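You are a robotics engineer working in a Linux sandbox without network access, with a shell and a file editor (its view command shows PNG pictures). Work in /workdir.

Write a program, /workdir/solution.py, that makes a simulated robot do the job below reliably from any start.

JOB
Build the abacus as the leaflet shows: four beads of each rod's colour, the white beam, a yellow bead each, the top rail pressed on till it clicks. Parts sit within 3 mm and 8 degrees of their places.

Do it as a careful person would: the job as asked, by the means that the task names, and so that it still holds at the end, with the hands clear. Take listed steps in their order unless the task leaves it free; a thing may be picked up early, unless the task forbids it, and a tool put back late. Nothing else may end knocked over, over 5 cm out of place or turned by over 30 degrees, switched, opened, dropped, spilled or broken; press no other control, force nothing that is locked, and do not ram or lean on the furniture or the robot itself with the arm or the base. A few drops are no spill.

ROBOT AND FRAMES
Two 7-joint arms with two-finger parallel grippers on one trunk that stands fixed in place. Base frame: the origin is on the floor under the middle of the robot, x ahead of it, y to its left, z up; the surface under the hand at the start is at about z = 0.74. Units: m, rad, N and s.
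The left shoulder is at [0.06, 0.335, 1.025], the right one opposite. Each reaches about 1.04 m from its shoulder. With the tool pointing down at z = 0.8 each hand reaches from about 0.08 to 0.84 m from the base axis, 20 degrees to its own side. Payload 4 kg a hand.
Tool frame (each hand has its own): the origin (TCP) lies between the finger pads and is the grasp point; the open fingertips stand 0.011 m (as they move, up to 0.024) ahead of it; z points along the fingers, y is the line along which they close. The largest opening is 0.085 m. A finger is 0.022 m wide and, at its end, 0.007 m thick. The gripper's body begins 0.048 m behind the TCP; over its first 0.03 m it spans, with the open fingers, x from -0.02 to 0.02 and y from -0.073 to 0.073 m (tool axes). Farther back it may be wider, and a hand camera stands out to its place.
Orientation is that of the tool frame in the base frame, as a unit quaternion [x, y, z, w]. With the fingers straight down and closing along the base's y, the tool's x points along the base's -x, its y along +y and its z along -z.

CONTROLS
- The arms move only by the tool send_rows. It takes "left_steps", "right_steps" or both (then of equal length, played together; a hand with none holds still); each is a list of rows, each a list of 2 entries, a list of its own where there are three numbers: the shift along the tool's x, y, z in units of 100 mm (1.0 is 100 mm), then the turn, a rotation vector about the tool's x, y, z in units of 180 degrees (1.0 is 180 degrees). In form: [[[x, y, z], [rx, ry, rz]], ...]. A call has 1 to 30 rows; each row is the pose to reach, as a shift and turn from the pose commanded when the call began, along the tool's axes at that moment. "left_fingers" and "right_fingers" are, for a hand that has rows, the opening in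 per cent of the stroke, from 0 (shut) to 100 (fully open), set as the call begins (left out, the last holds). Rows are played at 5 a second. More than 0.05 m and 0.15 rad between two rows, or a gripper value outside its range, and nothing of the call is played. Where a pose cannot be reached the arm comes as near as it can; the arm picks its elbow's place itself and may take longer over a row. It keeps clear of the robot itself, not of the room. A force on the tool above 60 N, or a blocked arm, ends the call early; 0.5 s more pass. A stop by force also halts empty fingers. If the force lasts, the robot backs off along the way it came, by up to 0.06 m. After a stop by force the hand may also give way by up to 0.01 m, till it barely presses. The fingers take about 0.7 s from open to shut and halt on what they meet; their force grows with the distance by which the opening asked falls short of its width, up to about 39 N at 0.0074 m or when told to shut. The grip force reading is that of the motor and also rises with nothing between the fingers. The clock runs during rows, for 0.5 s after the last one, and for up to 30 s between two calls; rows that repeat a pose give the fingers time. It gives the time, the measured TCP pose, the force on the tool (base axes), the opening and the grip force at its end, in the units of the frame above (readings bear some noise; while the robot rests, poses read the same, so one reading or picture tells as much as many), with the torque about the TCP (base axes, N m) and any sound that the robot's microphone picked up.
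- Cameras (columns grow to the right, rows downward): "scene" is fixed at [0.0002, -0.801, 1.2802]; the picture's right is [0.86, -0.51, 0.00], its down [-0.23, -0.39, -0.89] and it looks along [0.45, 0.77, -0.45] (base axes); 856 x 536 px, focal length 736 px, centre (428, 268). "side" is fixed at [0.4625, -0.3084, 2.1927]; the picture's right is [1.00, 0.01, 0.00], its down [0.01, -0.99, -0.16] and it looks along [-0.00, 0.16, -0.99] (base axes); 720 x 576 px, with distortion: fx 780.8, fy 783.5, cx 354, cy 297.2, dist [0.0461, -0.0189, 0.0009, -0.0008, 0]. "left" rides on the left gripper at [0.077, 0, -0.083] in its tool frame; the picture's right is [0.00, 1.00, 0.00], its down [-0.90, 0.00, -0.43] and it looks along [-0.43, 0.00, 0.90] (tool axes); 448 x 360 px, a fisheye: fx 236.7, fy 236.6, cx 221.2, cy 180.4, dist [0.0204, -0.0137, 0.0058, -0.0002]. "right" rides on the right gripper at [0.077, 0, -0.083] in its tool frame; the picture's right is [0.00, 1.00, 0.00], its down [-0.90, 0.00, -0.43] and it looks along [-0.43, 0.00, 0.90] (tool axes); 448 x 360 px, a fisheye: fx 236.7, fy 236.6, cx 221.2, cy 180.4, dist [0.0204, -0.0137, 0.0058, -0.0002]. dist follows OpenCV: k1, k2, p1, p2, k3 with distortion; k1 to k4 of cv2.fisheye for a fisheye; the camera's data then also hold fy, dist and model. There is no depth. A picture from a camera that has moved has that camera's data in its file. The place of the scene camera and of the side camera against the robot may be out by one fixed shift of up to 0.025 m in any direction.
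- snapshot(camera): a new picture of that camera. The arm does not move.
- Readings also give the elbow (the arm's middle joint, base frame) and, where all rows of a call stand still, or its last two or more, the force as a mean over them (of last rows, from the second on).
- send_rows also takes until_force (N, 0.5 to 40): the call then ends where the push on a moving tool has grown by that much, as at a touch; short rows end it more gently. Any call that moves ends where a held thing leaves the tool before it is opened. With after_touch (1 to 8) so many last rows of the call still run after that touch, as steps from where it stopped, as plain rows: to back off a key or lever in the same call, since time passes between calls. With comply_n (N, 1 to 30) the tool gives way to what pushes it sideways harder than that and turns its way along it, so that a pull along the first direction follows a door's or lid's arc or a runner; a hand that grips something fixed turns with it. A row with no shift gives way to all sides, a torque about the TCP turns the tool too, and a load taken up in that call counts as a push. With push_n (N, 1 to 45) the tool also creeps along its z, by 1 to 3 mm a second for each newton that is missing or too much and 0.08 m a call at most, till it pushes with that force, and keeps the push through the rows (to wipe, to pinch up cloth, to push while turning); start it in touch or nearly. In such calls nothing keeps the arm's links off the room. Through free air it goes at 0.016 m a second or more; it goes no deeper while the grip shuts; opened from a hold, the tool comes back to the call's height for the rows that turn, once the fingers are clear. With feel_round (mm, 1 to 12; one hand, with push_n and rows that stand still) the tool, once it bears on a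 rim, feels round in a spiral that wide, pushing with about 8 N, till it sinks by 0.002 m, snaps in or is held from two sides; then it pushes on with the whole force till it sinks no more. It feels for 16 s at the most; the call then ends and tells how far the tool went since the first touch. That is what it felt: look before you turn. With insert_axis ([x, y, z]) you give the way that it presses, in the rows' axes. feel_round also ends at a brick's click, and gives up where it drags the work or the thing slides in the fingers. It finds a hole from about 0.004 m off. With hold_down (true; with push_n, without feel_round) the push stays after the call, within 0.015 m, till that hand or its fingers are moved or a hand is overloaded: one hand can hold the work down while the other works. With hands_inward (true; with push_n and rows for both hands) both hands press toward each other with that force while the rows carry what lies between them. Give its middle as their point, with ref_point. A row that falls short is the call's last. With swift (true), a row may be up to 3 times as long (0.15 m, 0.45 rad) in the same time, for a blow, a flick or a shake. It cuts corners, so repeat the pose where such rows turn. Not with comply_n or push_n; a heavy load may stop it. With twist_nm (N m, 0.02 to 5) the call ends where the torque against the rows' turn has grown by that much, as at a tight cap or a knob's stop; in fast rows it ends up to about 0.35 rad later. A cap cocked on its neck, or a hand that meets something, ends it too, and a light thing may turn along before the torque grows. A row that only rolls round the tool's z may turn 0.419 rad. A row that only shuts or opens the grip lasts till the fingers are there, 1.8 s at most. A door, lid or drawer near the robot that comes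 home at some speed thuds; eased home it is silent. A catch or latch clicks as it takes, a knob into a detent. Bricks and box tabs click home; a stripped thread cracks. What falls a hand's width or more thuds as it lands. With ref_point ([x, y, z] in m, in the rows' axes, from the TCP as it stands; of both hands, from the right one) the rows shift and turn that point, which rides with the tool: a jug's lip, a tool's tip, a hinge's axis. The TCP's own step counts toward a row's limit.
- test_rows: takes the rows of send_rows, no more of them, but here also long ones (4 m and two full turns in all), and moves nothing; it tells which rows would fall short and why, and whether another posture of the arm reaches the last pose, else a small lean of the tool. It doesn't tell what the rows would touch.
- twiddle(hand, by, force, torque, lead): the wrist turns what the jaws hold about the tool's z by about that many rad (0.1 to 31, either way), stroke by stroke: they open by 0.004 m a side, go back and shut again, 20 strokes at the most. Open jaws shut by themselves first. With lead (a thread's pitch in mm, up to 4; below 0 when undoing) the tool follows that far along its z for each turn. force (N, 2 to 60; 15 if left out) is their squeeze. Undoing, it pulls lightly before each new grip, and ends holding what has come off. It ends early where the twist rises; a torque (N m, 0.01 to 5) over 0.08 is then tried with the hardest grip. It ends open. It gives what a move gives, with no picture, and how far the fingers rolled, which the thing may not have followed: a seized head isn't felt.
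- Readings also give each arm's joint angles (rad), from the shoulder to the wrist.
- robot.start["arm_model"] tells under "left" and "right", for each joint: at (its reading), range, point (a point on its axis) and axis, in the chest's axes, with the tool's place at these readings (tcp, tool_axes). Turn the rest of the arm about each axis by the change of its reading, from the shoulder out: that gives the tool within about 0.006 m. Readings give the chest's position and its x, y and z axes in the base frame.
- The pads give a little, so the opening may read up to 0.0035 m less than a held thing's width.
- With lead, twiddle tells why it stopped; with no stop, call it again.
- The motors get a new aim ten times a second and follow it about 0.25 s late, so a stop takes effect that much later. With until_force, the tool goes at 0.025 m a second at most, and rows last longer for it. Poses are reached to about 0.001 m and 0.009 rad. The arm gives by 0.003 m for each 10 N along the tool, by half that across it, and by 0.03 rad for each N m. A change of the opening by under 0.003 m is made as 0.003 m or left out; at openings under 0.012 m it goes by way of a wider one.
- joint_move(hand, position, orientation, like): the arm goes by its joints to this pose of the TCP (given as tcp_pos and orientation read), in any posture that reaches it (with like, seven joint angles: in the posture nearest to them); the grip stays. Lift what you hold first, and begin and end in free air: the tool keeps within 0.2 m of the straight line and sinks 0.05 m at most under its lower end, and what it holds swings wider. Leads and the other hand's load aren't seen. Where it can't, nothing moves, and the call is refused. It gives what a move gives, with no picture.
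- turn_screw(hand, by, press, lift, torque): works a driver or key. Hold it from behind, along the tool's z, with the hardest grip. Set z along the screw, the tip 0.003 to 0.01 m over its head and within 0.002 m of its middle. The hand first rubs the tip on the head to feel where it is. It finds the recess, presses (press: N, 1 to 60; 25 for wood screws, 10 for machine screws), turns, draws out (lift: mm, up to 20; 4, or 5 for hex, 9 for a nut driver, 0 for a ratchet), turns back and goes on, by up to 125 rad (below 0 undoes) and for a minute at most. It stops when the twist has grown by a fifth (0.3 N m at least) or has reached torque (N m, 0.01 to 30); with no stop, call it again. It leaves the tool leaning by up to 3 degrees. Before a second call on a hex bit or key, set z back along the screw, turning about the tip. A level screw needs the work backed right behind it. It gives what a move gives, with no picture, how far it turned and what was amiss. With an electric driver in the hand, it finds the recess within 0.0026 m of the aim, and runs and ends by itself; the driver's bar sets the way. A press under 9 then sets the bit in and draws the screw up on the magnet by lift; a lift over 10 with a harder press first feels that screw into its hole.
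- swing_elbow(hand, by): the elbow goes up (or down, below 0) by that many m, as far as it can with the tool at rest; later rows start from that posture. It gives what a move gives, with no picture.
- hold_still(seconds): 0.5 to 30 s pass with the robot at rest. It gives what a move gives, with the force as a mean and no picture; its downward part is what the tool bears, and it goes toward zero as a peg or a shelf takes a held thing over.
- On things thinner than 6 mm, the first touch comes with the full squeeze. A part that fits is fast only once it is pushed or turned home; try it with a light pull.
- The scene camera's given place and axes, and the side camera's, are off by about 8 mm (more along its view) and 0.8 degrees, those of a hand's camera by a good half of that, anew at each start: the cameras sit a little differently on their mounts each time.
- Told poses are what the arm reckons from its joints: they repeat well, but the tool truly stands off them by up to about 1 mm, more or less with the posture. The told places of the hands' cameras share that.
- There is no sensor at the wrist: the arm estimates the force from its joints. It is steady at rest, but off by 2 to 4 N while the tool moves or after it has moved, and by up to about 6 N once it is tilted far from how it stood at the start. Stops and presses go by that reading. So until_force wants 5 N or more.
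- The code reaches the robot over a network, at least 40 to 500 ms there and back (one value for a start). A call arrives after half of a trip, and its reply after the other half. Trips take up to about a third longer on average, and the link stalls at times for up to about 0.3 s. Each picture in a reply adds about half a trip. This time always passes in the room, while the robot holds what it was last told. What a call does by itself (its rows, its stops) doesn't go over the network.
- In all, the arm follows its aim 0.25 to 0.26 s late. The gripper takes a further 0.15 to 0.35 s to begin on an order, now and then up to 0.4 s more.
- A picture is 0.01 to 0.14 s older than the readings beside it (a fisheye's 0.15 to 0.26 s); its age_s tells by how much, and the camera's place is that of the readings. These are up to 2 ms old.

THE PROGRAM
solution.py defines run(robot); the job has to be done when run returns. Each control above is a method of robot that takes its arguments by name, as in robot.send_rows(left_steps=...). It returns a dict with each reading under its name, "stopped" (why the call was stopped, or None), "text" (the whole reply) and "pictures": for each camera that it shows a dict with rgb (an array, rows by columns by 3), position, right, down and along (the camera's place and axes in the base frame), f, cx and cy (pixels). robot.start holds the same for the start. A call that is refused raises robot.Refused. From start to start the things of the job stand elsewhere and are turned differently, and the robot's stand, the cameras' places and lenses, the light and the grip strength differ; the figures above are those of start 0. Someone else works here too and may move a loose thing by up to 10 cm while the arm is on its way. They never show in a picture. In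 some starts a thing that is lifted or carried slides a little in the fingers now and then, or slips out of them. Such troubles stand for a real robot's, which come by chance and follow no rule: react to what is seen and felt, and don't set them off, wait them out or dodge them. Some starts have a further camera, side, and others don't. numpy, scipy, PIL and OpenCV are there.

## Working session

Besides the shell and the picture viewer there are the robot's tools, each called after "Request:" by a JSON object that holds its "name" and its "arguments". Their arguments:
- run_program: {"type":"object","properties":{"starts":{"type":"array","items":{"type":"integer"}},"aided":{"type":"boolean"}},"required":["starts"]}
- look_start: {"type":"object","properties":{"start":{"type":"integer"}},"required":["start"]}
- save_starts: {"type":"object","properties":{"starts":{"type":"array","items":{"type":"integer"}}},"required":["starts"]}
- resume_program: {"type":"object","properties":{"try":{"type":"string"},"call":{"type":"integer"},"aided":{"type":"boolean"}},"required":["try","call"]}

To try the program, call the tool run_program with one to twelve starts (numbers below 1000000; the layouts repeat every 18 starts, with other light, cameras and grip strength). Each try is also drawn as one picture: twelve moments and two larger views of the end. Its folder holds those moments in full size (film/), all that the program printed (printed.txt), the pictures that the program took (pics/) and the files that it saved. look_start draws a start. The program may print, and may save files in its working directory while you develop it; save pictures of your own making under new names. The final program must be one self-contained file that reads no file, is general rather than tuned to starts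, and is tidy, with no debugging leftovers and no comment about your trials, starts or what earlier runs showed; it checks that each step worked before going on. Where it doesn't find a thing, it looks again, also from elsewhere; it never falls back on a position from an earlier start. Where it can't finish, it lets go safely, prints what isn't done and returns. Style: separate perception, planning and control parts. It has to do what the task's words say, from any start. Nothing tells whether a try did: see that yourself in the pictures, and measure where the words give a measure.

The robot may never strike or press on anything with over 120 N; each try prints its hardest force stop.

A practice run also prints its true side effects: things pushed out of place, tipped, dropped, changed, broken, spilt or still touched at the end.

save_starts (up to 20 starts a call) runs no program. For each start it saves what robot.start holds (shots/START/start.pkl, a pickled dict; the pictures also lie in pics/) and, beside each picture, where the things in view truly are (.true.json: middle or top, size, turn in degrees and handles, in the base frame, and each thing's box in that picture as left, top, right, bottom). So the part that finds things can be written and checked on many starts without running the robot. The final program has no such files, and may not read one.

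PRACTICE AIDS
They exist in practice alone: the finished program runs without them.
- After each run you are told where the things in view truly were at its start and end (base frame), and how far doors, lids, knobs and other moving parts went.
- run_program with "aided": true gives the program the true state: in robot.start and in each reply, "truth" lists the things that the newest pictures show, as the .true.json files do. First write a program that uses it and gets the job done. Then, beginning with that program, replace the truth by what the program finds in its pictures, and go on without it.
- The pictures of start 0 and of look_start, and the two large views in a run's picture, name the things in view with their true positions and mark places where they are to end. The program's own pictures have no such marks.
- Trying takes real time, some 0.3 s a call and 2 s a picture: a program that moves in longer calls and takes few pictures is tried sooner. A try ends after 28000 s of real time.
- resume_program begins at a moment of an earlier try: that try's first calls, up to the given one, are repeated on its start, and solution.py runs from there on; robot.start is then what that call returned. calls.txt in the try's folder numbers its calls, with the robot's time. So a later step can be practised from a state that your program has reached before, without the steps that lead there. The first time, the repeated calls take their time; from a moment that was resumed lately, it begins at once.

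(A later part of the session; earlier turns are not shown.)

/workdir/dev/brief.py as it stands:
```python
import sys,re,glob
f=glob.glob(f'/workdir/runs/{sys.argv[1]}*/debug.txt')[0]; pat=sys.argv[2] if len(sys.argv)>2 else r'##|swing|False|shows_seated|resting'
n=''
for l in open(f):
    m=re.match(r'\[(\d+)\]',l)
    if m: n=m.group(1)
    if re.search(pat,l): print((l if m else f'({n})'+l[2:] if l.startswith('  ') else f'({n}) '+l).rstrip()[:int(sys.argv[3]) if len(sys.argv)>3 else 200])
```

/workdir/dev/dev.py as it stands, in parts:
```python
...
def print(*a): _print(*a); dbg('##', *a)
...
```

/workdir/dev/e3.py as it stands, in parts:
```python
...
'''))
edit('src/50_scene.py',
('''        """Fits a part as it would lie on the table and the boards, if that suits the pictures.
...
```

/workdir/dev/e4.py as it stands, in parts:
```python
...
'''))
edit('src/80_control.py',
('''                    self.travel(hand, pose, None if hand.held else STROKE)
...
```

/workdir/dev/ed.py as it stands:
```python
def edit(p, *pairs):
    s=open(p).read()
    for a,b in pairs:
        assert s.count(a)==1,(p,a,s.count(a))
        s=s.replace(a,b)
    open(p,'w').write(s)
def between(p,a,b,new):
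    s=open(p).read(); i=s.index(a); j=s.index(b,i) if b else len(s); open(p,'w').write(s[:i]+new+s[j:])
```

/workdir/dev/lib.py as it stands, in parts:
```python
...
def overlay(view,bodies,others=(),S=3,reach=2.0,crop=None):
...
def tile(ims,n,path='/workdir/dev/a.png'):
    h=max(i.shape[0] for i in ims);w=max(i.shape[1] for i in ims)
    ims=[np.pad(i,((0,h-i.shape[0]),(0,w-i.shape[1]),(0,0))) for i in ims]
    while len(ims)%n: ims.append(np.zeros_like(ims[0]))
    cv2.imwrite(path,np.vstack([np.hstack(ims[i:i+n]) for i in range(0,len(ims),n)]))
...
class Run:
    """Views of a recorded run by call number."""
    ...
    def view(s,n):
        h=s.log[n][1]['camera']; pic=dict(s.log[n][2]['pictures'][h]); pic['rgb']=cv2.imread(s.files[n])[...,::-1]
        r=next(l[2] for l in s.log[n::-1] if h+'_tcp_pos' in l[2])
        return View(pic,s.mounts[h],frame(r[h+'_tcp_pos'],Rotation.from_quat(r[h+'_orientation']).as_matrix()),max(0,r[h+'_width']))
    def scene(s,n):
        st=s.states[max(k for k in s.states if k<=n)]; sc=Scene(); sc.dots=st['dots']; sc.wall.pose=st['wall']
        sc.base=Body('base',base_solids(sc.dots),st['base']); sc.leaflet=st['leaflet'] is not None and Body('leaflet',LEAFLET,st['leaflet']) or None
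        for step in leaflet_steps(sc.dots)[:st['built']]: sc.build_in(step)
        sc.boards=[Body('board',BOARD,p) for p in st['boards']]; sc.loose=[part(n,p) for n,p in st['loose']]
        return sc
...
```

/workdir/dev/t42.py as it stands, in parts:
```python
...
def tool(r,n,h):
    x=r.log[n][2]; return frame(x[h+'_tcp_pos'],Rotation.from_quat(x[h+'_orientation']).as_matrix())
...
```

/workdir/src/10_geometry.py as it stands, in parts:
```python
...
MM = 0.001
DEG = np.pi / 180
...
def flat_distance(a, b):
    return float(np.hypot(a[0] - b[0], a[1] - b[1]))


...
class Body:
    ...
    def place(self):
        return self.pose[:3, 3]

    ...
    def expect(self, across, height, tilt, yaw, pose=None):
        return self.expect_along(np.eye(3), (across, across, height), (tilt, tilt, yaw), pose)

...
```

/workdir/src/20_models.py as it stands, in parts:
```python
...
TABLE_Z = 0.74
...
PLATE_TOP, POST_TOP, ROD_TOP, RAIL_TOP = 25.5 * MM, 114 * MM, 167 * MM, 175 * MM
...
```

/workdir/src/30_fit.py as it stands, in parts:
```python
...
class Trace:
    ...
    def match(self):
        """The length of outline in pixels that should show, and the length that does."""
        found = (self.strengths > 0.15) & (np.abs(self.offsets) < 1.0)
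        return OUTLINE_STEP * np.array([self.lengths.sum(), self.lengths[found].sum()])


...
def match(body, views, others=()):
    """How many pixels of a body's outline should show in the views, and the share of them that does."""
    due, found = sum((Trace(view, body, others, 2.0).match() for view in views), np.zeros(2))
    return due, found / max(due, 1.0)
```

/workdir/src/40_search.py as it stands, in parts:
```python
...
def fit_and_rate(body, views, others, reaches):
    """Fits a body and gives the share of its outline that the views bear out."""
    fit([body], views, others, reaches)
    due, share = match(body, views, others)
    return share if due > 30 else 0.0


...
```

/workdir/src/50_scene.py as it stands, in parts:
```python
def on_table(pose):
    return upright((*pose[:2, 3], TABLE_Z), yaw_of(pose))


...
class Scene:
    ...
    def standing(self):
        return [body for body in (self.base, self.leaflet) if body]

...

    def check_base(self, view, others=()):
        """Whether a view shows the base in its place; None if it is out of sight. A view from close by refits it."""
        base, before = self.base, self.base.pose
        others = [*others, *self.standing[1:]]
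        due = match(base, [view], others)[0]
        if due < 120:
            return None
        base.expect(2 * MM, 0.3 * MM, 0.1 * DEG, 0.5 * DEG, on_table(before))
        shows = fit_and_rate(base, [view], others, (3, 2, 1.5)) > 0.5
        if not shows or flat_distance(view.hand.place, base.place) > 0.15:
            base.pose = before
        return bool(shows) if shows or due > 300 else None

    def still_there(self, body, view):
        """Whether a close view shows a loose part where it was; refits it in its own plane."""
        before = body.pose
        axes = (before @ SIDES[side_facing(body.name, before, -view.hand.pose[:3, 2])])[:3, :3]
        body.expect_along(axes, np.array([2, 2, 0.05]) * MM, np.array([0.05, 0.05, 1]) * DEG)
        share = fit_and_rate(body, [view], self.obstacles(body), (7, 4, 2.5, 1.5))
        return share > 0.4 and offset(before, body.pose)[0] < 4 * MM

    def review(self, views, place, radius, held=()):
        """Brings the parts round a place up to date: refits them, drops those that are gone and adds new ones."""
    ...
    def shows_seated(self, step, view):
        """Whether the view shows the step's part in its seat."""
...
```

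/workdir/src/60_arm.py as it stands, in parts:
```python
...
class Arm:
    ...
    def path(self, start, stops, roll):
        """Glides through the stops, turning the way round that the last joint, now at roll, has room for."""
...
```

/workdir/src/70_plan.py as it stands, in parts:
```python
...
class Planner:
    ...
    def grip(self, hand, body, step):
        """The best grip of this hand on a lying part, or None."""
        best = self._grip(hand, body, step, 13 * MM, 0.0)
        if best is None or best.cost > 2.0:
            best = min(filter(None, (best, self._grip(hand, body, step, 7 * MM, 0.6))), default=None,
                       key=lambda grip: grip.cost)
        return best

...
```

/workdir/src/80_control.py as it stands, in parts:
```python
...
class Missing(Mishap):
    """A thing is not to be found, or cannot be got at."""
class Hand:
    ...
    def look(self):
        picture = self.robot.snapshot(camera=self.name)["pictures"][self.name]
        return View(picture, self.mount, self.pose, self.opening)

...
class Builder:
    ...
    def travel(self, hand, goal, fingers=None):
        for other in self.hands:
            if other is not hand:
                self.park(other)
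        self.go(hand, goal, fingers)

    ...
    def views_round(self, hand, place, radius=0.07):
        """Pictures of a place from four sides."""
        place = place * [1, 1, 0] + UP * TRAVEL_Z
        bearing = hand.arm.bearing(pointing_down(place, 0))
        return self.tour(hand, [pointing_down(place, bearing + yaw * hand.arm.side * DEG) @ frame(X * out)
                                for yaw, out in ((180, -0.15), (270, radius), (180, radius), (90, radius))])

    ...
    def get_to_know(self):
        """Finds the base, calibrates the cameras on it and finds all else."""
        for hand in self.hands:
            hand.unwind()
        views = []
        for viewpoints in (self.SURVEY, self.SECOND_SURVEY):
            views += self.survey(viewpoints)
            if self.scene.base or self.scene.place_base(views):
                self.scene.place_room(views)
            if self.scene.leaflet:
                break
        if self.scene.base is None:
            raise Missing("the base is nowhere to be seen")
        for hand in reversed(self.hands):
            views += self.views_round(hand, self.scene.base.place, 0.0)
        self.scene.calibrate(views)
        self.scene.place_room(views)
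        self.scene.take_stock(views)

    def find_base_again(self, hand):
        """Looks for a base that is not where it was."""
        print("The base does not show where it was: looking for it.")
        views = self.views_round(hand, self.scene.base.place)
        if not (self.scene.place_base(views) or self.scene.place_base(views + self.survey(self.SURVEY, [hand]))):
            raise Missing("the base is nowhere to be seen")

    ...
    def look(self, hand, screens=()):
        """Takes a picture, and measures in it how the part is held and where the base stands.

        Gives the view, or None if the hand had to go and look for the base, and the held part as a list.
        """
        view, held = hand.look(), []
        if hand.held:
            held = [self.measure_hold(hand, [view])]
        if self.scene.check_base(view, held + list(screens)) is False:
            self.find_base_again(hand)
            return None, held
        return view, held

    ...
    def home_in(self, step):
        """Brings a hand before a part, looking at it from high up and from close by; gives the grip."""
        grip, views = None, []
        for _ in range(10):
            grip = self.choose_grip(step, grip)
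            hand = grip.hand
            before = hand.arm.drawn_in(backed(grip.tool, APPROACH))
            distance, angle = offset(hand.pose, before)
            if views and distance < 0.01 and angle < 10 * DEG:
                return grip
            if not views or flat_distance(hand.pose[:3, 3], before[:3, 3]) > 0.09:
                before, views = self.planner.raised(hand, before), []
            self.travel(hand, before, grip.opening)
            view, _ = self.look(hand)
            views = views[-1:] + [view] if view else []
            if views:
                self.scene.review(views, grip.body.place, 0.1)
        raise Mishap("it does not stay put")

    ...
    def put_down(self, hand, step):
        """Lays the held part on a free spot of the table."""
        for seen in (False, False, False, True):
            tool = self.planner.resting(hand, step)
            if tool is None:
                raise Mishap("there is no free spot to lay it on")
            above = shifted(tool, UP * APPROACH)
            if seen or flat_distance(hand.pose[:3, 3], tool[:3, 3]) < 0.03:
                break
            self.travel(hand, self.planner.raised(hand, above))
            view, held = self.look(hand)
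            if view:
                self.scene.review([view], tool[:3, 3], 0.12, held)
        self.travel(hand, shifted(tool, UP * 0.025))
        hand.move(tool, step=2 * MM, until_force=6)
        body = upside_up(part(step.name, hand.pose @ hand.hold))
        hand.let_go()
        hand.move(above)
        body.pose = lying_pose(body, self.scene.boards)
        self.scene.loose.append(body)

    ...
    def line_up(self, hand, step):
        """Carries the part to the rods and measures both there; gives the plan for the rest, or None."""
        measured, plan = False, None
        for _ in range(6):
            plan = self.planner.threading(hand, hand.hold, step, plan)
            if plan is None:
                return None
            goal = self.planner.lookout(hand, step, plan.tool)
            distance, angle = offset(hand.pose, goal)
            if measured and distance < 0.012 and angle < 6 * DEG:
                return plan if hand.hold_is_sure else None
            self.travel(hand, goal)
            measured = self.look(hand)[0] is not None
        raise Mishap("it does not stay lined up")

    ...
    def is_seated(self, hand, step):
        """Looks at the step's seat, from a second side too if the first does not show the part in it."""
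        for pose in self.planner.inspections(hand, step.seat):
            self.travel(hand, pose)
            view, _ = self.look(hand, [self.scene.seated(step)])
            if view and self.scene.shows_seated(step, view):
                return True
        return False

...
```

Request:
{"name": "run_program", "arguments": {"starts": [25,26,27,28,29,30,31,32]}}

```text
start 25: the program ran to its end; ended at 788 s after 329 calls; force stops 0; side effects: none; picture: runs/021_start25/film.png
truly, at the start (base frame, m): abacus base middle [0.56, -0.026, 0.824], turned 174.0 degrees; red bead middle [0.76, 0.101, 0.751], turned 165.0 degrees; red bead middle [0.788, 0.261, 0.757], turned -5.0 degrees; red bead middle [0.622, 0.106, 0.753], turned 165.0 degrees; red bead middle [0.573, -0.178, 0.757], turned 3.0 degrees; yellow bead middle [0.658, 0.19, 0.757], turned 16.0 degrees; blue bead middle [0.824, 0.37, 0.753], turned -63.0 degrees; blue bead middle [0.657, 0.358, 0.757], turned 81.0 degrees; blue bead middle [0.53, 0.25, 0.757], turned -29.0 degrees; blue bead middle [0.584, -0.324, 0.757], turned -128.0 degrees; yellow bead middle [0.444, 0.243, 0.749], turned -98.0 degrees; green bead middle [0.829, -0.32, 0.753], turned 102.0 degrees; green bead middle [0.43, 0.144, 0.749], turned 79.0 degrees; green bead middle [0.638, -0.203, 0.757], turned -135.0 degrees; green bead middle [0.421, -0.26, 0.749], turned 137.0 degrees; yellow bead middle [0.512, -0.185, 0.754], turned 142.0 degrees
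truly, at the end (base frame, m): abacus base middle [0.56, -0.026, 0.824], turned 174.0 degrees; red bead middle [0.605, -0.03, 0.811], turned -168.0 degrees; red bead middle [0.604, -0.031, 0.793], turned -13.0 degrees; red bead middle [0.605, -0.031, 0.829], turned 25.0 degrees; red bead middle [0.604, -0.031, 0.775], turned -6.0 degrees; yellow bead middle [0.605, -0.031, 0.875], turned 10.0 degrees; blue bead middle [0.56, -0.026, 0.829], turned -110.0 degrees; blue bead middle [0.56, -0.026, 0.775], turned 78.0 degrees; blue bead middle [0.56, -0.026, 0.811], turned -37.0 degrees; blue bead middle [0.56, -0.027, 0.793], turned -137.0 degrees; yellow bead middle [0.56, -0.026, 0.875], turned -104.0 degrees; green bead middle [0.515, -0.021, 0.829], turned 101.0 degrees; green bead middle [0.515, -0.021, 0.793], turned 77.0 degrees; green bead middle [0.515, -0.021, 0.775], turned -141.0 degrees; green bead middle [0.516, -0.021, 0.811], turned 131.0 degrees; yellow bead middle [0.516, -0.021, 0.875], turned 127.0 degrees
The abacus is built.

start 26: the program ran to its end; ended at 800 s after 347 calls; force stops 0; side effects: none; picture: runs/021_start26/film.png
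truly, at the start (base frame, m): abacus base middle [0.547, 0.037, 0.824], turned 33.0 degrees; red bead middle [0.781, 0.378, 0.752], turned -46.0 degrees; red bead middle [0.643, 0.171, 0.757], turned -125.0 degrees; red bead middle [0.6, 0.436, 0.749], turned 167.0 degrees; red bead middle [0.736, -0.085, 0.749], turned -109.0 degrees; yellow bead middle [0.57, 0.272, 0.757], turned -170.0 degrees; blue bead middle [0.704, 0.267, 0.757], turned 116.0 degrees; blue bead middle [0.641, 0.3, 0.757], turned -120.0 degrees; blue bead middle [0.375, 0.17, 0.749], turned -92.0 degrees; blue bead middle [0.389, -0.322, 0.749], turned 36.0 degrees; yellow bead middle [0.476, 0.276, 0.757], turned 24.0 degrees; green bead middle [0.582, -0.245, 0.757], turned -90.0 degrees; green bead middle [0.363, 0.402, 0.749], turned 90.0 degrees; green bead middle [0.584, -0.387, 0.752], turned -70.0 degrees; green bead middle [0.515, -0.193, 0.757], turned 56.0 degrees; yellow bead middle [0.415, -0.153, 0.749], turned 104.0 degrees
truly, at the end (base frame, m): abacus base middle [0.547, 0.037, 0.824], turned 33.0 degrees; red bead middle [0.509, 0.013, 0.829], turned -33.0 degrees; red bead middle [0.51, 0.013, 0.775], turned -55.0 degrees; red bead middle [0.509, 0.013, 0.793], turned 131.0 degrees; red bead middle [0.51, 0.013, 0.811], turned -53.0 degrees; yellow bead middle [0.547, 0.038, 0.875], turned -137.0 degrees; blue bead middle [0.548, 0.037, 0.793], turned 114.0 degrees; blue bead middle [0.547, 0.037, 0.775], turned -101.0 degrees; blue bead middle [0.548, 0.037, 0.811], turned -90.0 degrees; blue bead middle [0.548, 0.037, 0.829], turned 66.0 degrees; yellow bead middle [0.585, 0.062, 0.875], turned 22.0 degrees; green bead middle [0.585, 0.062, 0.793], turned -96.0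 degrees; green bead middle [0.585, 0.062, 0.811], turned 121.0 degrees; green bead middle [0.585, 0.062, 0.829], turned 55.0 degrees; green bead middle [0.585, 0.062, 0.775], turned 54.0 degrees; yellow bead middle [0.509, 0.013, 0.875], turned 106.0 degrees
The abacus is built.

start 27: the program ran to its end; ended at 720 s after 321 calls; force stops 0; side effects: none; picture: runs/021_start27/film.png
truly, at the start (base frame, m): abacus base middle [0.64, 0.026, 0.824], turned 145.0 degrees; red bead middle [0.783, 0.269, 0.757], turned -29.0 degrees; red bead middle [0.631, 0.402, 0.757], turned -35.0 degrees; red bead middle [0.651, 0.211, 0.757], turned -90.0 degrees; red bead middle [0.636, -0.134, 0.757], turned 118.0 degrees; yellow bead middle [0.791, 0.366, 0.757], turned -134.0 degrees; blue bead middle [0.678, 0.303, 0.757], turned -35.0 degrees; blue bead middle [0.74, 0.202, 0.757], turned 160.0 degrees; blue bead middle [0.472, 0.301, 0.749], turned -62.0 degrees; blue bead middle [0.388, -0.151, 0.749], turned 9.0 degrees; yellow bead middle [0.598, 0.269, 0.757], turned 59.0 degrees; green bead middle [0.64, -0.206, 0.757], turned -79.0 degrees; green bead middle [0.561, 0.17, 0.757], turned -94.0 degrees; green bead middle [0.623, -0.313, 0.757], turned -47.0 degrees; green bead middle [0.473, -0.18, 0.749], turned 142.0 degrees; yellow bead middle [0.54, -0.284, 0.757], turned 92.0 degrees
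truly, at the end (base frame, m): abacus base middle [0.64, 0.025, 0.824], turned 145.0 degrees; red bead middle [0.677, 0.0, 0.793], turned -26.0 degrees; red bead middle [0.677, -0.001, 0.811], turned -41.0 degrees; red bead middle [0.677, 0.0, 0.775], turned -49.0 degrees; red bead middle [0.677, -0.001, 0.829], turned 114.0 degrees; yellow bead middle [0.678, 0.0, 0.875], turned -169.0 degrees; blue bead middle [0.64, 0.026, 0.775], turned -79.0 degrees; blue bead middle [0.64, 0.025, 0.811], turned 152.0 degrees; blue bead middle [0.64, 0.025, 0.793], turned -64.0 degrees; blue bead middle [0.64, 0.025, 0.829], turned 4.0 degrees; yellow bead middle [0.641, 0.026, 0.875], turned 54.0 degrees; green bead middle [0.604, 0.051, 0.811], turned -72.0 degrees; green bead middle [0.604, 0.051, 0.775], turned -106.0 degrees; green bead middle [0.604, 0.051, 0.793], turned -80.0 degrees; green bead middle [0.603, 0.051, 0.829], turned 136.0 degrees; yellow bead middle [0.604, 0.051, 0.875], turned 57.0 degrees
The abacus is built.

start 28: the program ran to its end; ended at 712 s after 318 calls; force stops 0; side effects: none; picture: runs/021_start28/film.png
truly, at the start (base frame, m): abacus base middle [0.527, 0.061, 0.824], turned -67.0 degrees; red bead middle [0.678, 0.38, 0.757], turned -41.0 degrees; red bead middle [0.576, 0.464, 0.757], turned 6.0 degrees; red bead middle [0.597, 0.3, 0.757], turned 7.0 degrees; red bead middle [0.585, -0.122, 0.757], turned -90.0 degrees; yellow bead middle [0.748, 0.393, 0.757], turned 18.0 degrees; blue bead middle [0.604, 0.216, 0.753], turned -7.0 degrees; blue bead middle [0.567, 0.354, 0.757], turned 87.0 degrees; blue bead middle [0.349, 0.332, 0.749], turned -58.0 degrees; blue bead middle [0.476, -0.25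, 0.757], turned 139.0 degrees; yellow bead middle [0.389, 0.236, 0.749], turned -164.0 degrees; green bead middle [0.582, -0.195, 0.757], turned -90.0 degrees; green bead middle [0.526, 0.496, 0.749], turned -86.0 degrees; green bead middle [0.599, -0.25, 0.757], turned 93.0 degrees; green bead middle [0.481, -0.132, 0.757], turned -40.0 degrees; yellow bead middle [0.347, -0.25, 0.749], turned 76.0 degrees
truly, at the end (base frame, m): abacus base middle [0.527, 0.061, 0.824], turned -67.0 degrees; red bead middle [0.51, 0.102, 0.793], turned -49.0 degrees; red bead middle [0.51, 0.102, 0.811], turned 4.0 degrees; red bead middle [0.509, 0.102, 0.775], turned 16.0 degrees; red bead middle [0.51, 0.102, 0.829], turned 21.0 degrees; yellow bead middle [0.51, 0.102, 0.875], turned -44.0 degrees; blue bead middle [0.527, 0.06, 0.811], turned 16.0 degrees; blue bead middle [0.527, 0.06, 0.775], turned 27.0 degrees; blue bead middle [0.527, 0.06, 0.829], turned -107.0 degrees; blue bead middle [0.527, 0.06, 0.793], turned -108.0 degrees; yellow bead middle [0.528, 0.061, 0.875], turned -155.0 degrees; green bead middle [0.545, 0.02, 0.793], turned -91.0 degrees; green bead middle [0.545, 0.02, 0.829], turned 121.0 degrees; green bead middle [0.545, 0.019, 0.811], turned 149.0 degrees; green bead middle [0.545, 0.019, 0.775], turned 59.0 degrees; yellow bead middle [0.545, 0.019, 0.875], turned -171.0 degrees
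The abacus is built.

start 29: the program ran to its end; ended at 789 s after 327 calls; force stops 0; side effects: none; picture: runs/021_start29/film.png
truly, at the start (base frame, m): abacus base middle [0.627, 0.041, 0.824], turned -17.0 degrees; red bead middle [0.838, 0.321, 0.75], turned 137.0 degrees; red bead middle [0.708, 0.476, 0.752], turned 64.0 degrees; red bead middle [0.793, 0.418, 0.757], turned -22.0 degrees; red bead middle [0.618, -0.106, 0.757], turned 127.0 degrees; yellow bead middle [0.705, 0.225, 0.757], turned -74.0 degrees; blue bead middle [0.677, 0.407, 0.757], turned 18.0 degrees; blue bead middle [0.62, 0.273, 0.757], turned 87.0 degrees; blue bead middle [0.374, 0.376, 0.749], turned -89.0 degrees; blue bead middle [0.426, -0.186, 0.749], turned -127.0 degrees; yellow bead middle [0.559, 0.48, 0.751], turned -118.0 degrees; green bead middle [0.61, -0.195, 0.757], turned -95.0 degrees; green bead middle [0.51, 0.305, 0.753], turned 11.0 degrees; green bead middle [0.62, -0.274, 0.757], turned 84.0 degrees; green bead middle [0.531, -0.18, 0.757], turned -108.0 degrees; yellow bead middle [0.561, -0.306, 0.757], turned 21.0 degrees
truly, at the end (base frame, m): abacus base middle [0.627, 0.041, 0.824], turned -17.0 degrees; red bead middle [0.584, 0.054, 0.829], turned 124.0 degrees; red bead middle [0.584, 0.054, 0.811], turned -39.0 degrees; red bead middle [0.584, 0.054, 0.793], turned -39.0 degrees; red bead middle [0.584, 0.054, 0.775], turned 108.0 degrees; yellow bead middle [0.584, 0.054, 0.875], turned -91.0 degrees; blue bead middle [0.627, 0.041, 0.793], turned 26.0 degrees; blue bead middle [0.627, 0.041, 0.775], turned 65.0 degrees; blue bead middle [0.628, 0.041, 0.829], turned -93.0 degrees; blue bead middle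 [0.627, 0.041, 0.811], turned -126.0 degrees; yellow bead middle [0.671, 0.028, 0.875], turned 136.0 degrees; green bead middle [0.67, 0.029, 0.793], turned -86.0 degrees; green bead middle [0.671, 0.028, 0.829], turned -160.0 degrees; green bead middle [0.671, 0.029, 0.775], turned 81.0 degrees; green bead middle [0.671, 0.029, 0.811], turned -98.0 degrees; yellow bead middle [0.627, 0.041, 0.875], turned 4.0 degrees
The abacus is built.

start 30: the program ran to its end; ended at 1004 s after 427 calls; force stops 0; side effects: none; picture: runs/021_start30/film.png
truly, at the start (base frame, m): abacus base middle [0.53, -0.077, 0.824], turned 165.0 degrees; red bead middle [0.756, 0.321, 0.757], turned -35.0 degrees; red bead middle [0.635, 0.341, 0.757], turned 56.0 degrees; red bead middle [0.587, 0.14, 0.757], turned -64.0 degrees; red bead middle [0.585, -0.222, 0.757], turned -90.0 degrees; yellow bead middle [0.571, 0.265, 0.757], turned -11.0 degrees; blue bead middle [0.696, 0.174, 0.757], turned 16.0 degrees; blue bead middle [0.648, 0.105, 0.752], turned 90.0 degrees; blue bead middle [0.502, 0.351, 0.757], turned 0.0 degrees; blue bead middle [0.506, -0.265, 0.757], turned -136.0 degrees; yellow bead middle [0.384, 0.156, 0.749], turned -109.0 degrees; green bead middle [0.582, -0.295, 0.757], turned -90.0 degrees; green bead middle [0.481, 0.146, 0.757], turned 176.0 degrees; green bead middle [0.604, -0.446, 0.749], turned 20.0 degrees; green bead middle [0.331, -0.241, 0.749], turned 161.0 degrees; yellow bead middle [0.419, -0.227, 0.749], turned 76.0 degrees
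truly, at the end (base frame, m): abacus base middle [0.53, -0.077, 0.824], turned 165.0 degrees; red bead middle [0.573, -0.089, 0.829], turned -40.0 degrees; red bead middle [0.573, -0.088, 0.793], turned 38.0 degrees; red bead middle [0.573, -0.088, 0.811], turned -70.0 degrees; red bead middle [0.573, -0.088, 0.775], turned 158.0 degrees; yellow bead middle [0.53, -0.077, 0.875], turned -26.0 degrees; blue bead middle [0.53, -0.076, 0.793], turned 78.0 degrees; blue bead middle [0.529, -0.077, 0.811], turned 165.0 degrees; blue bead middle [0.53, -0.077, 0.829], turned 160.0 degrees; blue bead middle [0.529, -0.077, 0.775], turned -152.0 degrees; yellow bead middle [0.486, -0.065, 0.875], turned -111.0 degrees; green bead middle [0.487, -0.065, 0.775], turned -105.0 degrees; green bead middle [0.486, -0.065, 0.793], turned 154.0 degrees; green bead middle [0.486, -0.065, 0.811], turned 97.0 degrees; green bead middle [0.486, -0.065, 0.829], turned 142.0 degrees; yellow bead middle [0.573, -0.089, 0.875], turned 75.0 degrees
red bead 1: it does not show between the fingers.
The base does not show where it was: looking for it.
The base does not show where it was: looking for it.
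blue bead 2: stopped in row 6 (left hand): the held thing left the tool; the commanded pose is now the measured one.
blue bead 2: it slipped out of the left hand.
blue bead 2: it does not show in its seat.
blue bead 4: none that a hand can grip is known, looking again.
The abacus is built.

start 31: the program ran to its end; ended at 692 s after 312 calls; force stops 0; side effects: none; picture: runs/021_start31/film.png
truly, at the start (base frame, m): abacus base middle [0.652, 0.079, 0.824], turned 69.0 degrees; red bead middle [0.602, 0.322, 0.757], turned 71.0 degrees; red bead middle [0.627, 0.391, 0.757], turned -21.0 degrees; red bead middle [0.741, 0.337, 0.757], turned -169.0 degrees; red bead middle [0.585, -0.122, 0.757], turned -90.0 degrees; yellow bead middle [0.622, 0.458, 0.757], turned -179.0 degrees; blue bead middle [0.745, 0.417, 0.757], turned -149.0 degrees; blue bead middle [0.736, 0.23, 0.757], turned -161.0 degrees; blue bead middle [0.365, 0.348, 0.749], turned -15.0 degrees; blue bead middle [0.344, -0.173, 0.749], turned 158.0 degrees; yellow bead middle [0.499, 0.254, 0.757], turned 10.0 degrees; green bead middle [0.582, -0.195, 0.757], turned -90.0 degrees; green bead middle [0.419, 0.264, 0.749], turned 129.0 degrees; green bead middle [0.584, -0.281, 0.757], turned -90.0 degrees; green bead middle [0.46, -0.118, 0.753], turned 41.0 degrees; yellow bead middle [0.487, -0.294, 0.757], turned 158.0 degrees
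truly, at the end (base frame, m): abacus base middle [0.652, 0.079, 0.824], turned 69.0 degrees; red bead middle [0.636, 0.038, 0.775], turned 42.0 degrees; red bead middle [0.636, 0.037, 0.811], turned -76.0 degrees; red bead middle [0.636, 0.037, 0.793], turned 160.0 degrees; red bead middle [0.636, 0.037, 0.829], turned -82.0 degrees; yellow bead middle [0.652, 0.08, 0.875], turned 145.0 degrees; blue bead middle [0.652, 0.079, 0.793], turned -152.0 degrees; blue bead middle [0.652, 0.079, 0.775], turned 166.0 degrees; blue bead middle [0.652, 0.08, 0.829], turned 73.0 degrees; blue bead middle [0.652, 0.08, 0.811], turned -170.0 degrees; yellow bead middle [0.637, 0.038, 0.875], turned -86.0 degrees; green bead middle [0.668, 0.121, 0.811], turned 42.0 degrees; green bead middle [0.668, 0.121, 0.775], turned 120.0 degrees; green bead middle [0.668, 0.121, 0.829], turned -16.0 degrees; green bead middle [0.668, 0.121, 0.793], turned -73.0 degrees; yellow bead middle [0.668, 0.122, 0.875], turned -73.0 degrees
The abacus is built.

start 32: the program ran to its end; ended at 757 s after 320 calls; force stops 0; side effects: none; picture: runs/021_start32/film.png
truly, at the start (base frame, m): abacus base middle [0.595, -0.027, 0.824], turned -24.0 degrees; red bead middle [0.778, 0.136, 0.757], turned 148.0 degrees; red bead middle [0.638, 0.343, 0.757], turned 160.0 degrees; red bead middle [0.723, 0.374, 0.753], turned -128.0 degrees; red bead middle [0.65, -0.166, 0.753], turned -149.0 degrees; yellow bead middle [0.761, 0.294, 0.757], turned -74.0 degrees; blue bead middle [0.695, 0.155, 0.757], turned -6.0 degrees; blue bead middle [0.6, 0.095, 0.749], turned -4.0 degrees; blue bead middle [0.432, 0.128, 0.749], turned -41.0 degrees; blue bead middle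 [0.374, -0.351, 0.749], turned 49.0 degrees; yellow bead middle [0.475, 0.211, 0.749], turned 66.0 degrees; green bead middle [0.632, -0.314, 0.757], turned -21.0 degrees; green bead middle [0.544, 0.336, 0.757], turned -55.0 degrees; green bead middle [0.632, -0.422, 0.757], turned 135.0 degrees; green bead middle [0.467, -0.287, 0.749], turned 105.0 degrees; yellow bead middle [0.572, -0.316, 0.757], turned -5.0 degrees
truly, at the end (base frame, m): abacus base middle [0.595, -0.027, 0.824], turned -24.0 degrees; red bead middle [0.554, -0.009, 0.793], turned 154.0 degrees; red bead middle [0.555, -0.008, 0.775], turned -166.0 degrees; red bead middle [0.554, -0.008, 0.811], turned 119.0 degrees; red bead middle [0.554, -0.008, 0.829], turned -90.0 degrees; yellow bead middle [0.637, -0.045, 0.875], turned -98.0 degrees; blue bead middle [0.595, -0.026, 0.775], turned -36.0 degrees; blue bead middle [0.595, -0.027, 0.811], turned -102.0 degrees; blue bead middle [0.595, -0.026, 0.793], turned -34.0 degrees; blue bead middle [0.595, -0.027, 0.829], turned 29.0 degrees; yellow bead middle [0.554, -0.008, 0.875], turned 42.0 degrees; green bead middle [0.636, -0.045, 0.793], turned -24.0 degrees; green bead middle [0.637, -0.045, 0.829], turned -76.0 degrees; green bead middle [0.636, -0.045, 0.775], turned 152.0 degrees; green bead middle [0.637, -0.045, 0.811], turned 114.0 degrees; yellow bead middle [0.595, -0.027, 0.875], turned -30.0 degrees
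The abacus is built.
```

```bash
cd /workdir && python dev/brief.py 021_start30 '##|check_base.*(False|None)|search|still_there.*False|shows_seated.*False' 330 | head -60; grep -n "check_base" runs/021_start30/debug.txt | head -20
```

```text
(53)  still_there 0.1s False [ 584.7 -221.8  757. ] yaw 0.0 tilt 0.0 [448.83   0.  ]
(63)  search 5.8s n=17 rail [ 719.8 -299.7  757. ] yaw 87.9 tilt 0.0; green [ 603.7 -446.   749. ] yaw -0.0 tilt 0.0; yellow [ 419.5 -226.5  749. ] yaw -0.0 tilt 0.0; beam [ 655.3 -299.5  754. ] yaw -88.1 tilt 0.0; red [ 519.5 -219.8  757. ] yaw 0.0 tilt 0.0; blue [ 506.4 -264.5  757. ] yaw 0.0 tilt 0.0; green [ 582.5 -294.7  75
(63) ## red bead 1: it does not show between the fingers.
(67)  check_base 0.0s False [529.9 -76.5 740. ] yaw 164.6 tilt 0.0 [363.83   0.46]
(67) ## The base does not show where it was: looking for it.
(80)  check_base 0.1s False [529.9 -76.6 739.9] yaw 164.7 tilt 0.0 [367.49   0.43]
(80) ## The base does not show where it was: looking for it.
(109)  check_base 0.0s None [529.8 -76.1 740.1] yaw 164.4 tilt 0.0 [42.29  0.33]
(139)  check_base 0.0s None [529.9 -76.5 740. ] yaw 164.5 tilt 0.0 [13.86  0.14]
(169)  check_base 0.0s None [529.8 -76.5 740. ] yaw 164.5 tilt 0.0 [76.    0.35]
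(171)  check_base 0.0s None [529.8 -76.5 740. ] yaw 164.5 tilt 0.0 [0. 0.]
(175) ## blue bead 2: stopped in row 6 (left hand): the held thing left the tool; the commanded pose is now the measured one.
(176) ## blue bead 2: it slipped out of the left hand.
(178)  shows_seated 0.0s blue bead 2 False 0.0
(180)  shows_seated 0.0s blue bead 2 False 0.0
(180) ## blue bead 2: it does not show in its seat.
(189)  search 0.8s n=11 blue [648.6 104.6 753. ] yaw 0.0 tilt 30.0; green [482.1 146.1 757. ] yaw -0.0 tilt 0.0; yellow [ 419.2 -226.4  749. ] yaw 0.0 tilt 0.0; green [ 582.1 -295.2  757. ] yaw -0.0 tilt 0.0
(193)  check_base 0.0s None [530.1 -76.7 740. ] yaw 164.4 tilt 0.0 [0. 0.]
(206)  check_base 0.0s None [530.1 -76.5 740. ] yaw 164.5 tilt 0.1 [98.18  0.67]
(208)  check_base 0.0s None [530.1 -76.5 740. ] yaw 164.5 tilt 0.1 [0. 0.]
(219) ## blue bead 4: none that a hand can grip is known, looking again.
(265)  check_base 0.0s None [530.1 -76.4 739.8] yaw 164.5 tilt 0.1 [30.07  0.33]
(267)  check_base 0.0s None [530.1 -76.4 739.8] yaw 164.5 tilt 0.1 [0. 0.]
(315)  check_base 0.0s None [530.1 -76.7 739.8] yaw 164.5 tilt 0.1 [0. 0.]
(330)  check_base 0.0s None [529.7 -76.7 739.7] yaw 164.5 tilt 0.0 [59.05  0.36]
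(345)  check_base 0.0s None [529.7 -76.4 739.8] yaw 164.5 tilt 0.0 [73.62  0.84]
(377)  check_base 0.0s None [529.7 -77.  740. ] yaw 164.5 tilt 0.0 [82.86  0.42]
(392)  check_base 0.0s None [530.3 -76.6 740.1] yaw 164.6 tilt 0.1 [75.79  0.16]
(408)  check_base 0.0s None [530.3 -76.7 739.7] yaw 164.5 tilt 0.1 [110.42   0.47]
(410)  check_base 0.0s None [530.3 -76.7 739.7] yaw 164.5 tilt 0.1 [20.04  0.1 ]
(427) ## The abacus is built.
77:    check_base 0.1s True [530.1 -76.4 740.1] yaw 164.5 tilt 0.1 [940.8    0.93]
84:    check_base 0.1s True [530.1 -76.4 740.1] yaw 164.5 tilt 0.1 [758.21   0.86]
105:    check_base 0.0s True [529.9 -76.5 740. ] yaw 164.6 tilt 0.0 [580.45   0.88]
110:    check_base 0.0s False [529.9 -76.5 740. ] yaw 164.6 tilt 0.0 [363.83   0.46]
124:    check_base 0.0s True [529.9 -76.6 739.9] yaw 164.7 tilt 0.0 [590.35   0.89]
129:    check_base 0.1s False [529.9 -76.6 739.9] yaw 164.7 tilt 0.0 [367.49   0.43]
143:    check_base 0.1s True [529.9 -76.8 740. ] yaw 164.7 tilt 0.0 [579.41   0.91]
148:    check_base 0.1s True [530.2 -76.6 740. ] yaw 164.7 tilt 0.0 [360.23   0.51]
159:    check_base 0.1s True [529.8 -76.3 740. ] yaw 164.6 tilt 0.0 [650.74   0.87]
166:    check_base 0.1s True [529.8 -76.1 740.1] yaw 164.4 tilt 0.0 [861.15   0.91]
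172:    check_base 0.0s True [529.8 -76.1 740.1] yaw 164.4 tilt 0.0 [292.14   0.69]
177:    check_base 0.0s None [529.8 -76.1 740.1] yaw 164.4 tilt 0.0 [42.29  0.33]
188:    check_base 0.1s True [530.3 -76.3 740. ] yaw 164.5 tilt 0.1 [652.1    0.92]
195:    check_base 0.1s True [529.8 -76.1 739.9] yaw 164.5 tilt 0.0 [888.88   0.87]
200:    check_base 0.1s True [529.8 -76.1 739.9] yaw 164.5 tilt 0.0 [992.46   0.89]
205:    check_base 0.0s True [529.8 -76.1 739.9] yaw 164.5 tilt 0.0 [486.49   0.52]
216:    check_base 0.1s True [529.8 -76.5 740. ] yaw 164.5 tilt 0.0 [663.49   0.91]
223:    check_base 0.1s True [529.9 -76.5 740. ] yaw 164.5 tilt 0.0 [868.89   0.84]
228:    check_base 0.0s True [529.9 -76.5 740. ] yaw 164.5 tilt 0.0 [192.07   0.51]
233:    check_base 0.0s None [529.9 -76.5 740. ] yaw 164.5 tilt 0.0 [13.86  0.14]
```

View /workdir/runs/021_start30/film.png

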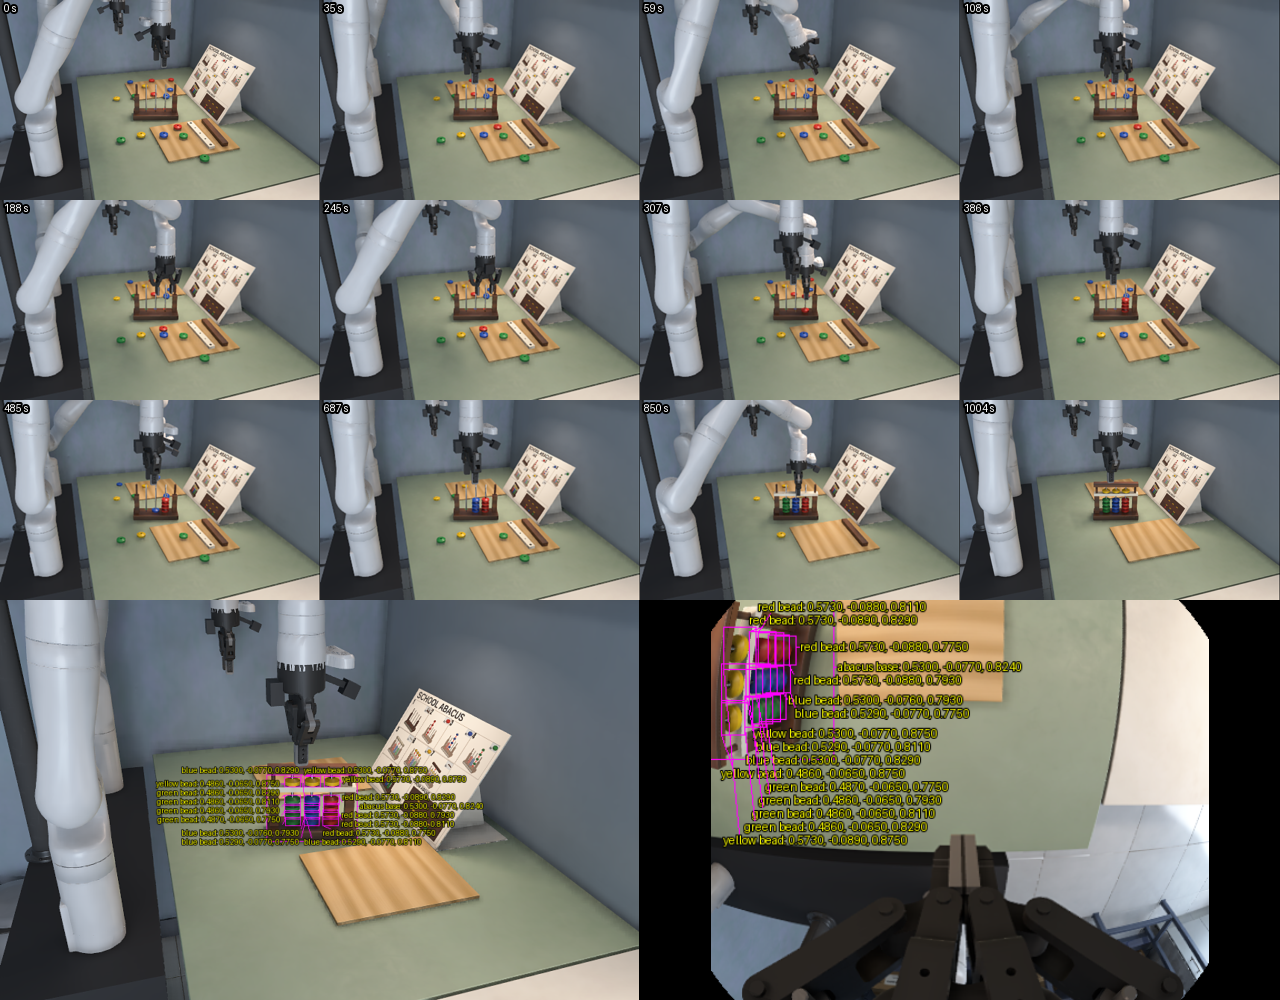

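```bash
cd /workdir && cat > dev/t56.py <<'E'
exec(open('/workdir/dev/lib.py').read())
rows=[]
for d in sorted(glob.glob('/workdir/runs/02[01]*')+glob.glob('/workdir/runs/016*')):
    z=None
    for l in open(d+'/debug.txt'):
        m=re.match(r'\[(\d+)\] send_rows.* t \S+ \[([^\]]*)\]',l)
        if m: z=float(m.group(2).split(',')[2]); n=m.group(1)
        m=re.match(r'\s+check_base \S+ (\S+) .*\[\s*(\S+)\s+(\S+)\s*\]$',l)
        if m and m.group(1)!='None': rows.append((z,float(m.group(2)),float(m.group(3)),os.path.basename(d),n))
a=np.array([r[:3] for r in rows])
for lo,hi in ((0,0.9),(0.9,2)):
    s=a[(a[:,0]>lo)&(a[:,0]<hi)&(a[:,1]>300)]
    print(lo,len(s),np.percentile(s[:,2],[0,1,5,25,50]))
print(sorted([r for r in rows if r[1]>300 and r[2]<0.62],key=lambda r:r[2]))
r=Run('021_start30'); ims=[]
for n in (67,65):
    v=r.view(n); sc=r.scene(n); ims.append(overlay(v,[sc.base],[],S=2))
tile(ims,2)
E
python dev/t56.py
```

```text
0 62 [0.12 0.21 0.32 0.64 0.74]
0.9 951 [0.24 0.66 0.76 0.86 0.9 ]
[(0.8331, 306.76, 0.12, '020_start18', '175'), (0.9546, 350.05, 0.24, '016_start16', '329'), (0.8288, 619.16, 0.27, '020_start24', '84'), (0.9511, 640.37, 0.29, '020_start18', '126'), (0.8265, 607.29, 0.31, '020_start24', '82'), (0.8324, 481.43, 0.32, '021_start26', '49'), (0.8326, 342.87, 0.39, '020_start19', '206'), (0.8327, 520.66, 0.39, '020_start23', '209'), (0.8326, 367.49, 0.43, '021_start30', '79'), (0.8333, 310.67, 0.44, '020_start18', '66'), (0.8331, 363.83, 0.46, '021_start30', '66'), (0.8312, 321.99, 0.5, '021_start32', '95'), (0.9536, 950.82, 0.51, '020_start24', '80'), (0.8329, 360.23, 0.51, '021_start30', '92'), (0.8322, 338.81, 0.51, '021_start30', '298'), (0.8327, 486.49, 0.52, '021_start30', '123'), (0.8325, 348.02, 0.57, '016_start17', '220'), (0.9445,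 420.06, 0.57, '021_start26', '80'), (0.9575, 492.31, 0.58, '020_start21', '79'), (0.9538, 326.26, 0.59, '016_start16', '321'), (0.9514, 706.32, 0.6, '021_start28', '172')]
```

View /workdir/dev/a.png

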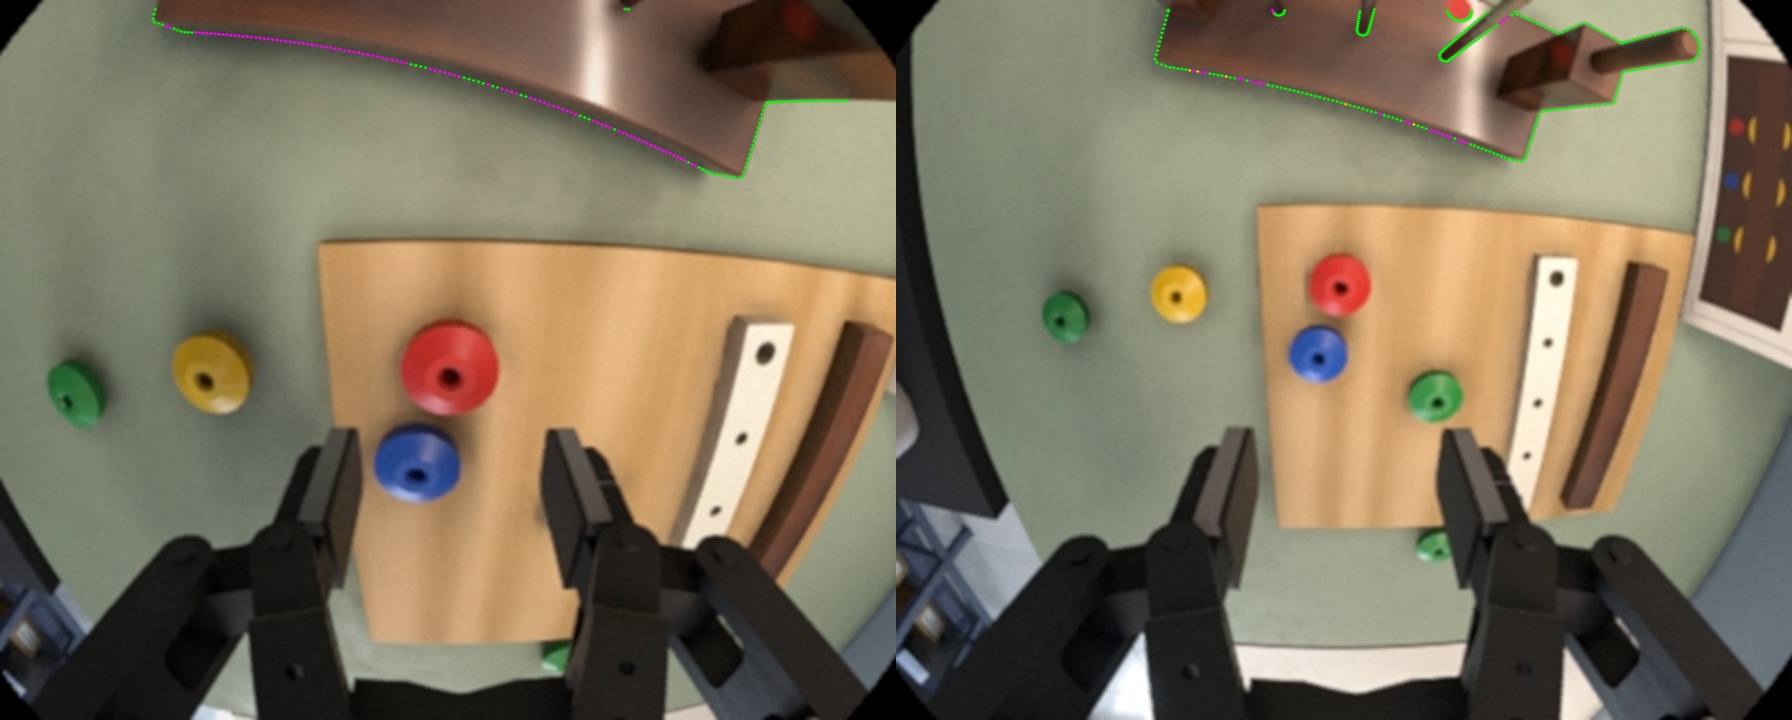

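```bash
cd /workdir && python - <<'E'
import sys
sys.path.insert(0,'dev')
from ed import *
between('src/50_scene.py','    def check_base(self','    def still_there','''    def check_base(self, view, others=()):
        """Whether the base is in its place, as far as a view from above it tells. A view from close by refits it."""
        base, before = self.base, self.base.pose
        others = [*others, *self.standing[1:]]
        due = match(base, [view], others)[0]
        if due < 120 or view.hand.place[2] < TABLE_Z + RAIL_TOP:
            return True
        base.expect(2 * MM, 0.3 * MM, 0.1 * DEG, 0.5 * DEG, on_table(before))
        shows = fit_and_rate(base, [view], others, (3, 2, 1.5)) > 0.5
        if not shows or flat_distance(view.hand.place, base.place) > 0.15:
            base.pose = before
        return shows or due < 300

''')
edit('src/80_control.py',
('''        """Looks for a base that is not where it was."""
        print("The base does not show where it was: looking for it.")
        views = self.views_round(hand, self.scene.base.place)
''','''        """Looks for a base that is not where it was, and comes back."""
        print("The base does not show where it was: looking for it.")
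        start, views = hand.aim, self.views_round(hand, self.scene.base.place)
'''),
('''            raise Missing("the base is nowhere to be seen")

    def measure_hold''','''            raise Missing("the base is nowhere to be seen")
        self.travel(hand, start)

    def measure_hold'''),
('''        Gives the view, or None if the hand had to go and look for the base, and the held part as a list.
''','''        Gives the view, and the held part as a list.
'''),
('''        if self.scene.check_base(view, held + list(screens)) is False:
            self.find_base_again(hand)
            return None, held
''','''        if not self.scene.check_base(view, held + list(screens)):
            self.find_base_again(hand)
'''),
('''            view, _ = self.look(hand)
            views = views[-1:] + [view] if view else []
            if views:
                self.scene.review(views, grip.body.place, 0.1)
''','''            views = views[-1:] + [self.look(hand)[0]]
            self.scene.review(views, grip.body.place, 0.1)
'''),
('''            if view:
                self.scene.review([view], tool[:3, 3], 0.12, held)
''','''            self.scene.review([view], tool[:3, 3], 0.12, held)
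'''),
('''            measured = self.look(hand)[0] is not None
''','''            self.look(hand)
            measured = True
'''),
('''            if view and self.scene.shows_seated(step, view):
''','''            if self.scene.shows_seated(step, view):
'''))
E
grep -n "def line_up" -A18 src/80_control.py
```

```text
370:    def line_up(self, hand, step):
371-        """Carries the part to the rods and measures both there; gives the plan for the rest, or None."""
372-        measured, plan = False, None
373-        for _ in range(6):
374-            plan = self.planner.threading(hand, hand.hold, step, plan)
375-            if plan is None:
376-                return None
377-            goal = self.planner.lookout(hand, step, plan.tool)
378-            distance, angle = offset(hand.pose, goal)
379-            if measured and distance < 0.012 and angle < 6 * DEG:
380-                return plan if hand.hold_is_sure else None
381-            self.travel(hand, goal)
382-            self.look(hand)
383-            measured = True
384-        raise Mishap("it does not stay lined up")
385-
386-    def thread(self, hand, step, plan):
387-        """Lowers the held part over the rods as far as the hand can go, and lets go of it."""
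388-        tool = shifted(plan.tool, self.scene.base.pose[:3, :2] @ self.NUDGES[self.misses % len(self.NUDGES)] * MM)
```

```bash
cd /workdir && python - <<'E'
import sys
sys.path.insert(0,'dev')
from ed import *
edit('src/80_control.py',
('''        measured, plan = False, None
        for _ in range(6):
''','''        plan = None
        for looks in range(6):
'''),
('''            if measured and distance''','''            if looks and distance'''),
('''            self.look(hand)
            measured = True
''','''            self.look(hand)
'''))
E
sh dev/build.sh dev; for s in 25 26 27 28 29 31 32; do python dev/brief.py 021_start$s '##|swing|joint_move|feel|felt' 150 | grep -v '^\[[1-5]\]' | head; done; python dev/t51.py 021
```

```text
2091 solution.py
(329) ## The abacus is built.
[171] swing_elbow left 0 {} t 416.7 [0.4201, 0.3608, 1.0597] q [0.36, 0.13, 0.52, 1.68, -0.07, 1.34, 0.17] ey 0.315 w 0.0464 F [1.3, -1.6, -2.2] []
[172] joint_move left 0 {} t 419.1 [0.42, 0.3603, 1.0605] q [-0.07, 0.13, 0.02, 1.67, -0.0, 1.34, 0.09] ey 0.3391 w 0.0464 F [-0.3, -2.1, -3.3] []
(347) ## The abacus is built.
[6] joint_move right 0 {} t 23.2 [0.4204, -0.3597, 1.0604] q [-0.08, 0.13, 0.0, 1.67, -0.0, 1.34, 0.09] ey -0.34 w 0.0851 F [1.0, 0.6, 2.6] []
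[282] swing_elbow left 0 {} t 634.5 [0.4209, 0.3605, 1.0597] q [0.38, 0.14, 0.55, 1.69, -0.08, 1.34, 0.18] ey 0.3131 w 0.046 F [-1.7, 1.1, 0.9] []
[283] joint_move left 0 {} t 637.0 [0.4206, 0.3595, 1.0601] q [-0.03, 0.13, 0.07, 1.67, -0.01, 1.34, 0.1] ey 0.3371 w 0.046 F [-1.9, -0.7, -0.4] []
(321) ## The abacus is built.
(318) ## The abacus is built.
[326] swing_elbow right 0 {} t 786.4 [0.4201, -0.3602, 1.0603] q [0.41, 0.14, 0.57, 1.68, -0.08, 1.35, 0.18] ey -0.3118 w 0.0 F [1.4, -0.1, 2.0] []
[327] joint_move right 0 {} t 789.0 [0.4203, -0.3598, 1.0603] q [-0.05, 0.13, 0.04, 1.67, -0.0, 1.34, 0.09] ey -0.3378 w 0.0 F [1.4, -0.5, 1.5] []
(327) ## The abacus is built.
(312) ## The abacus is built.
(320) ## The abacus is built.
021_start25
021_start26
021_start27
021_start28
021_start29
021_start30
     285 rail [-241.  165.   17.] tilt 6 gap 20
021_start31
021_start32
```

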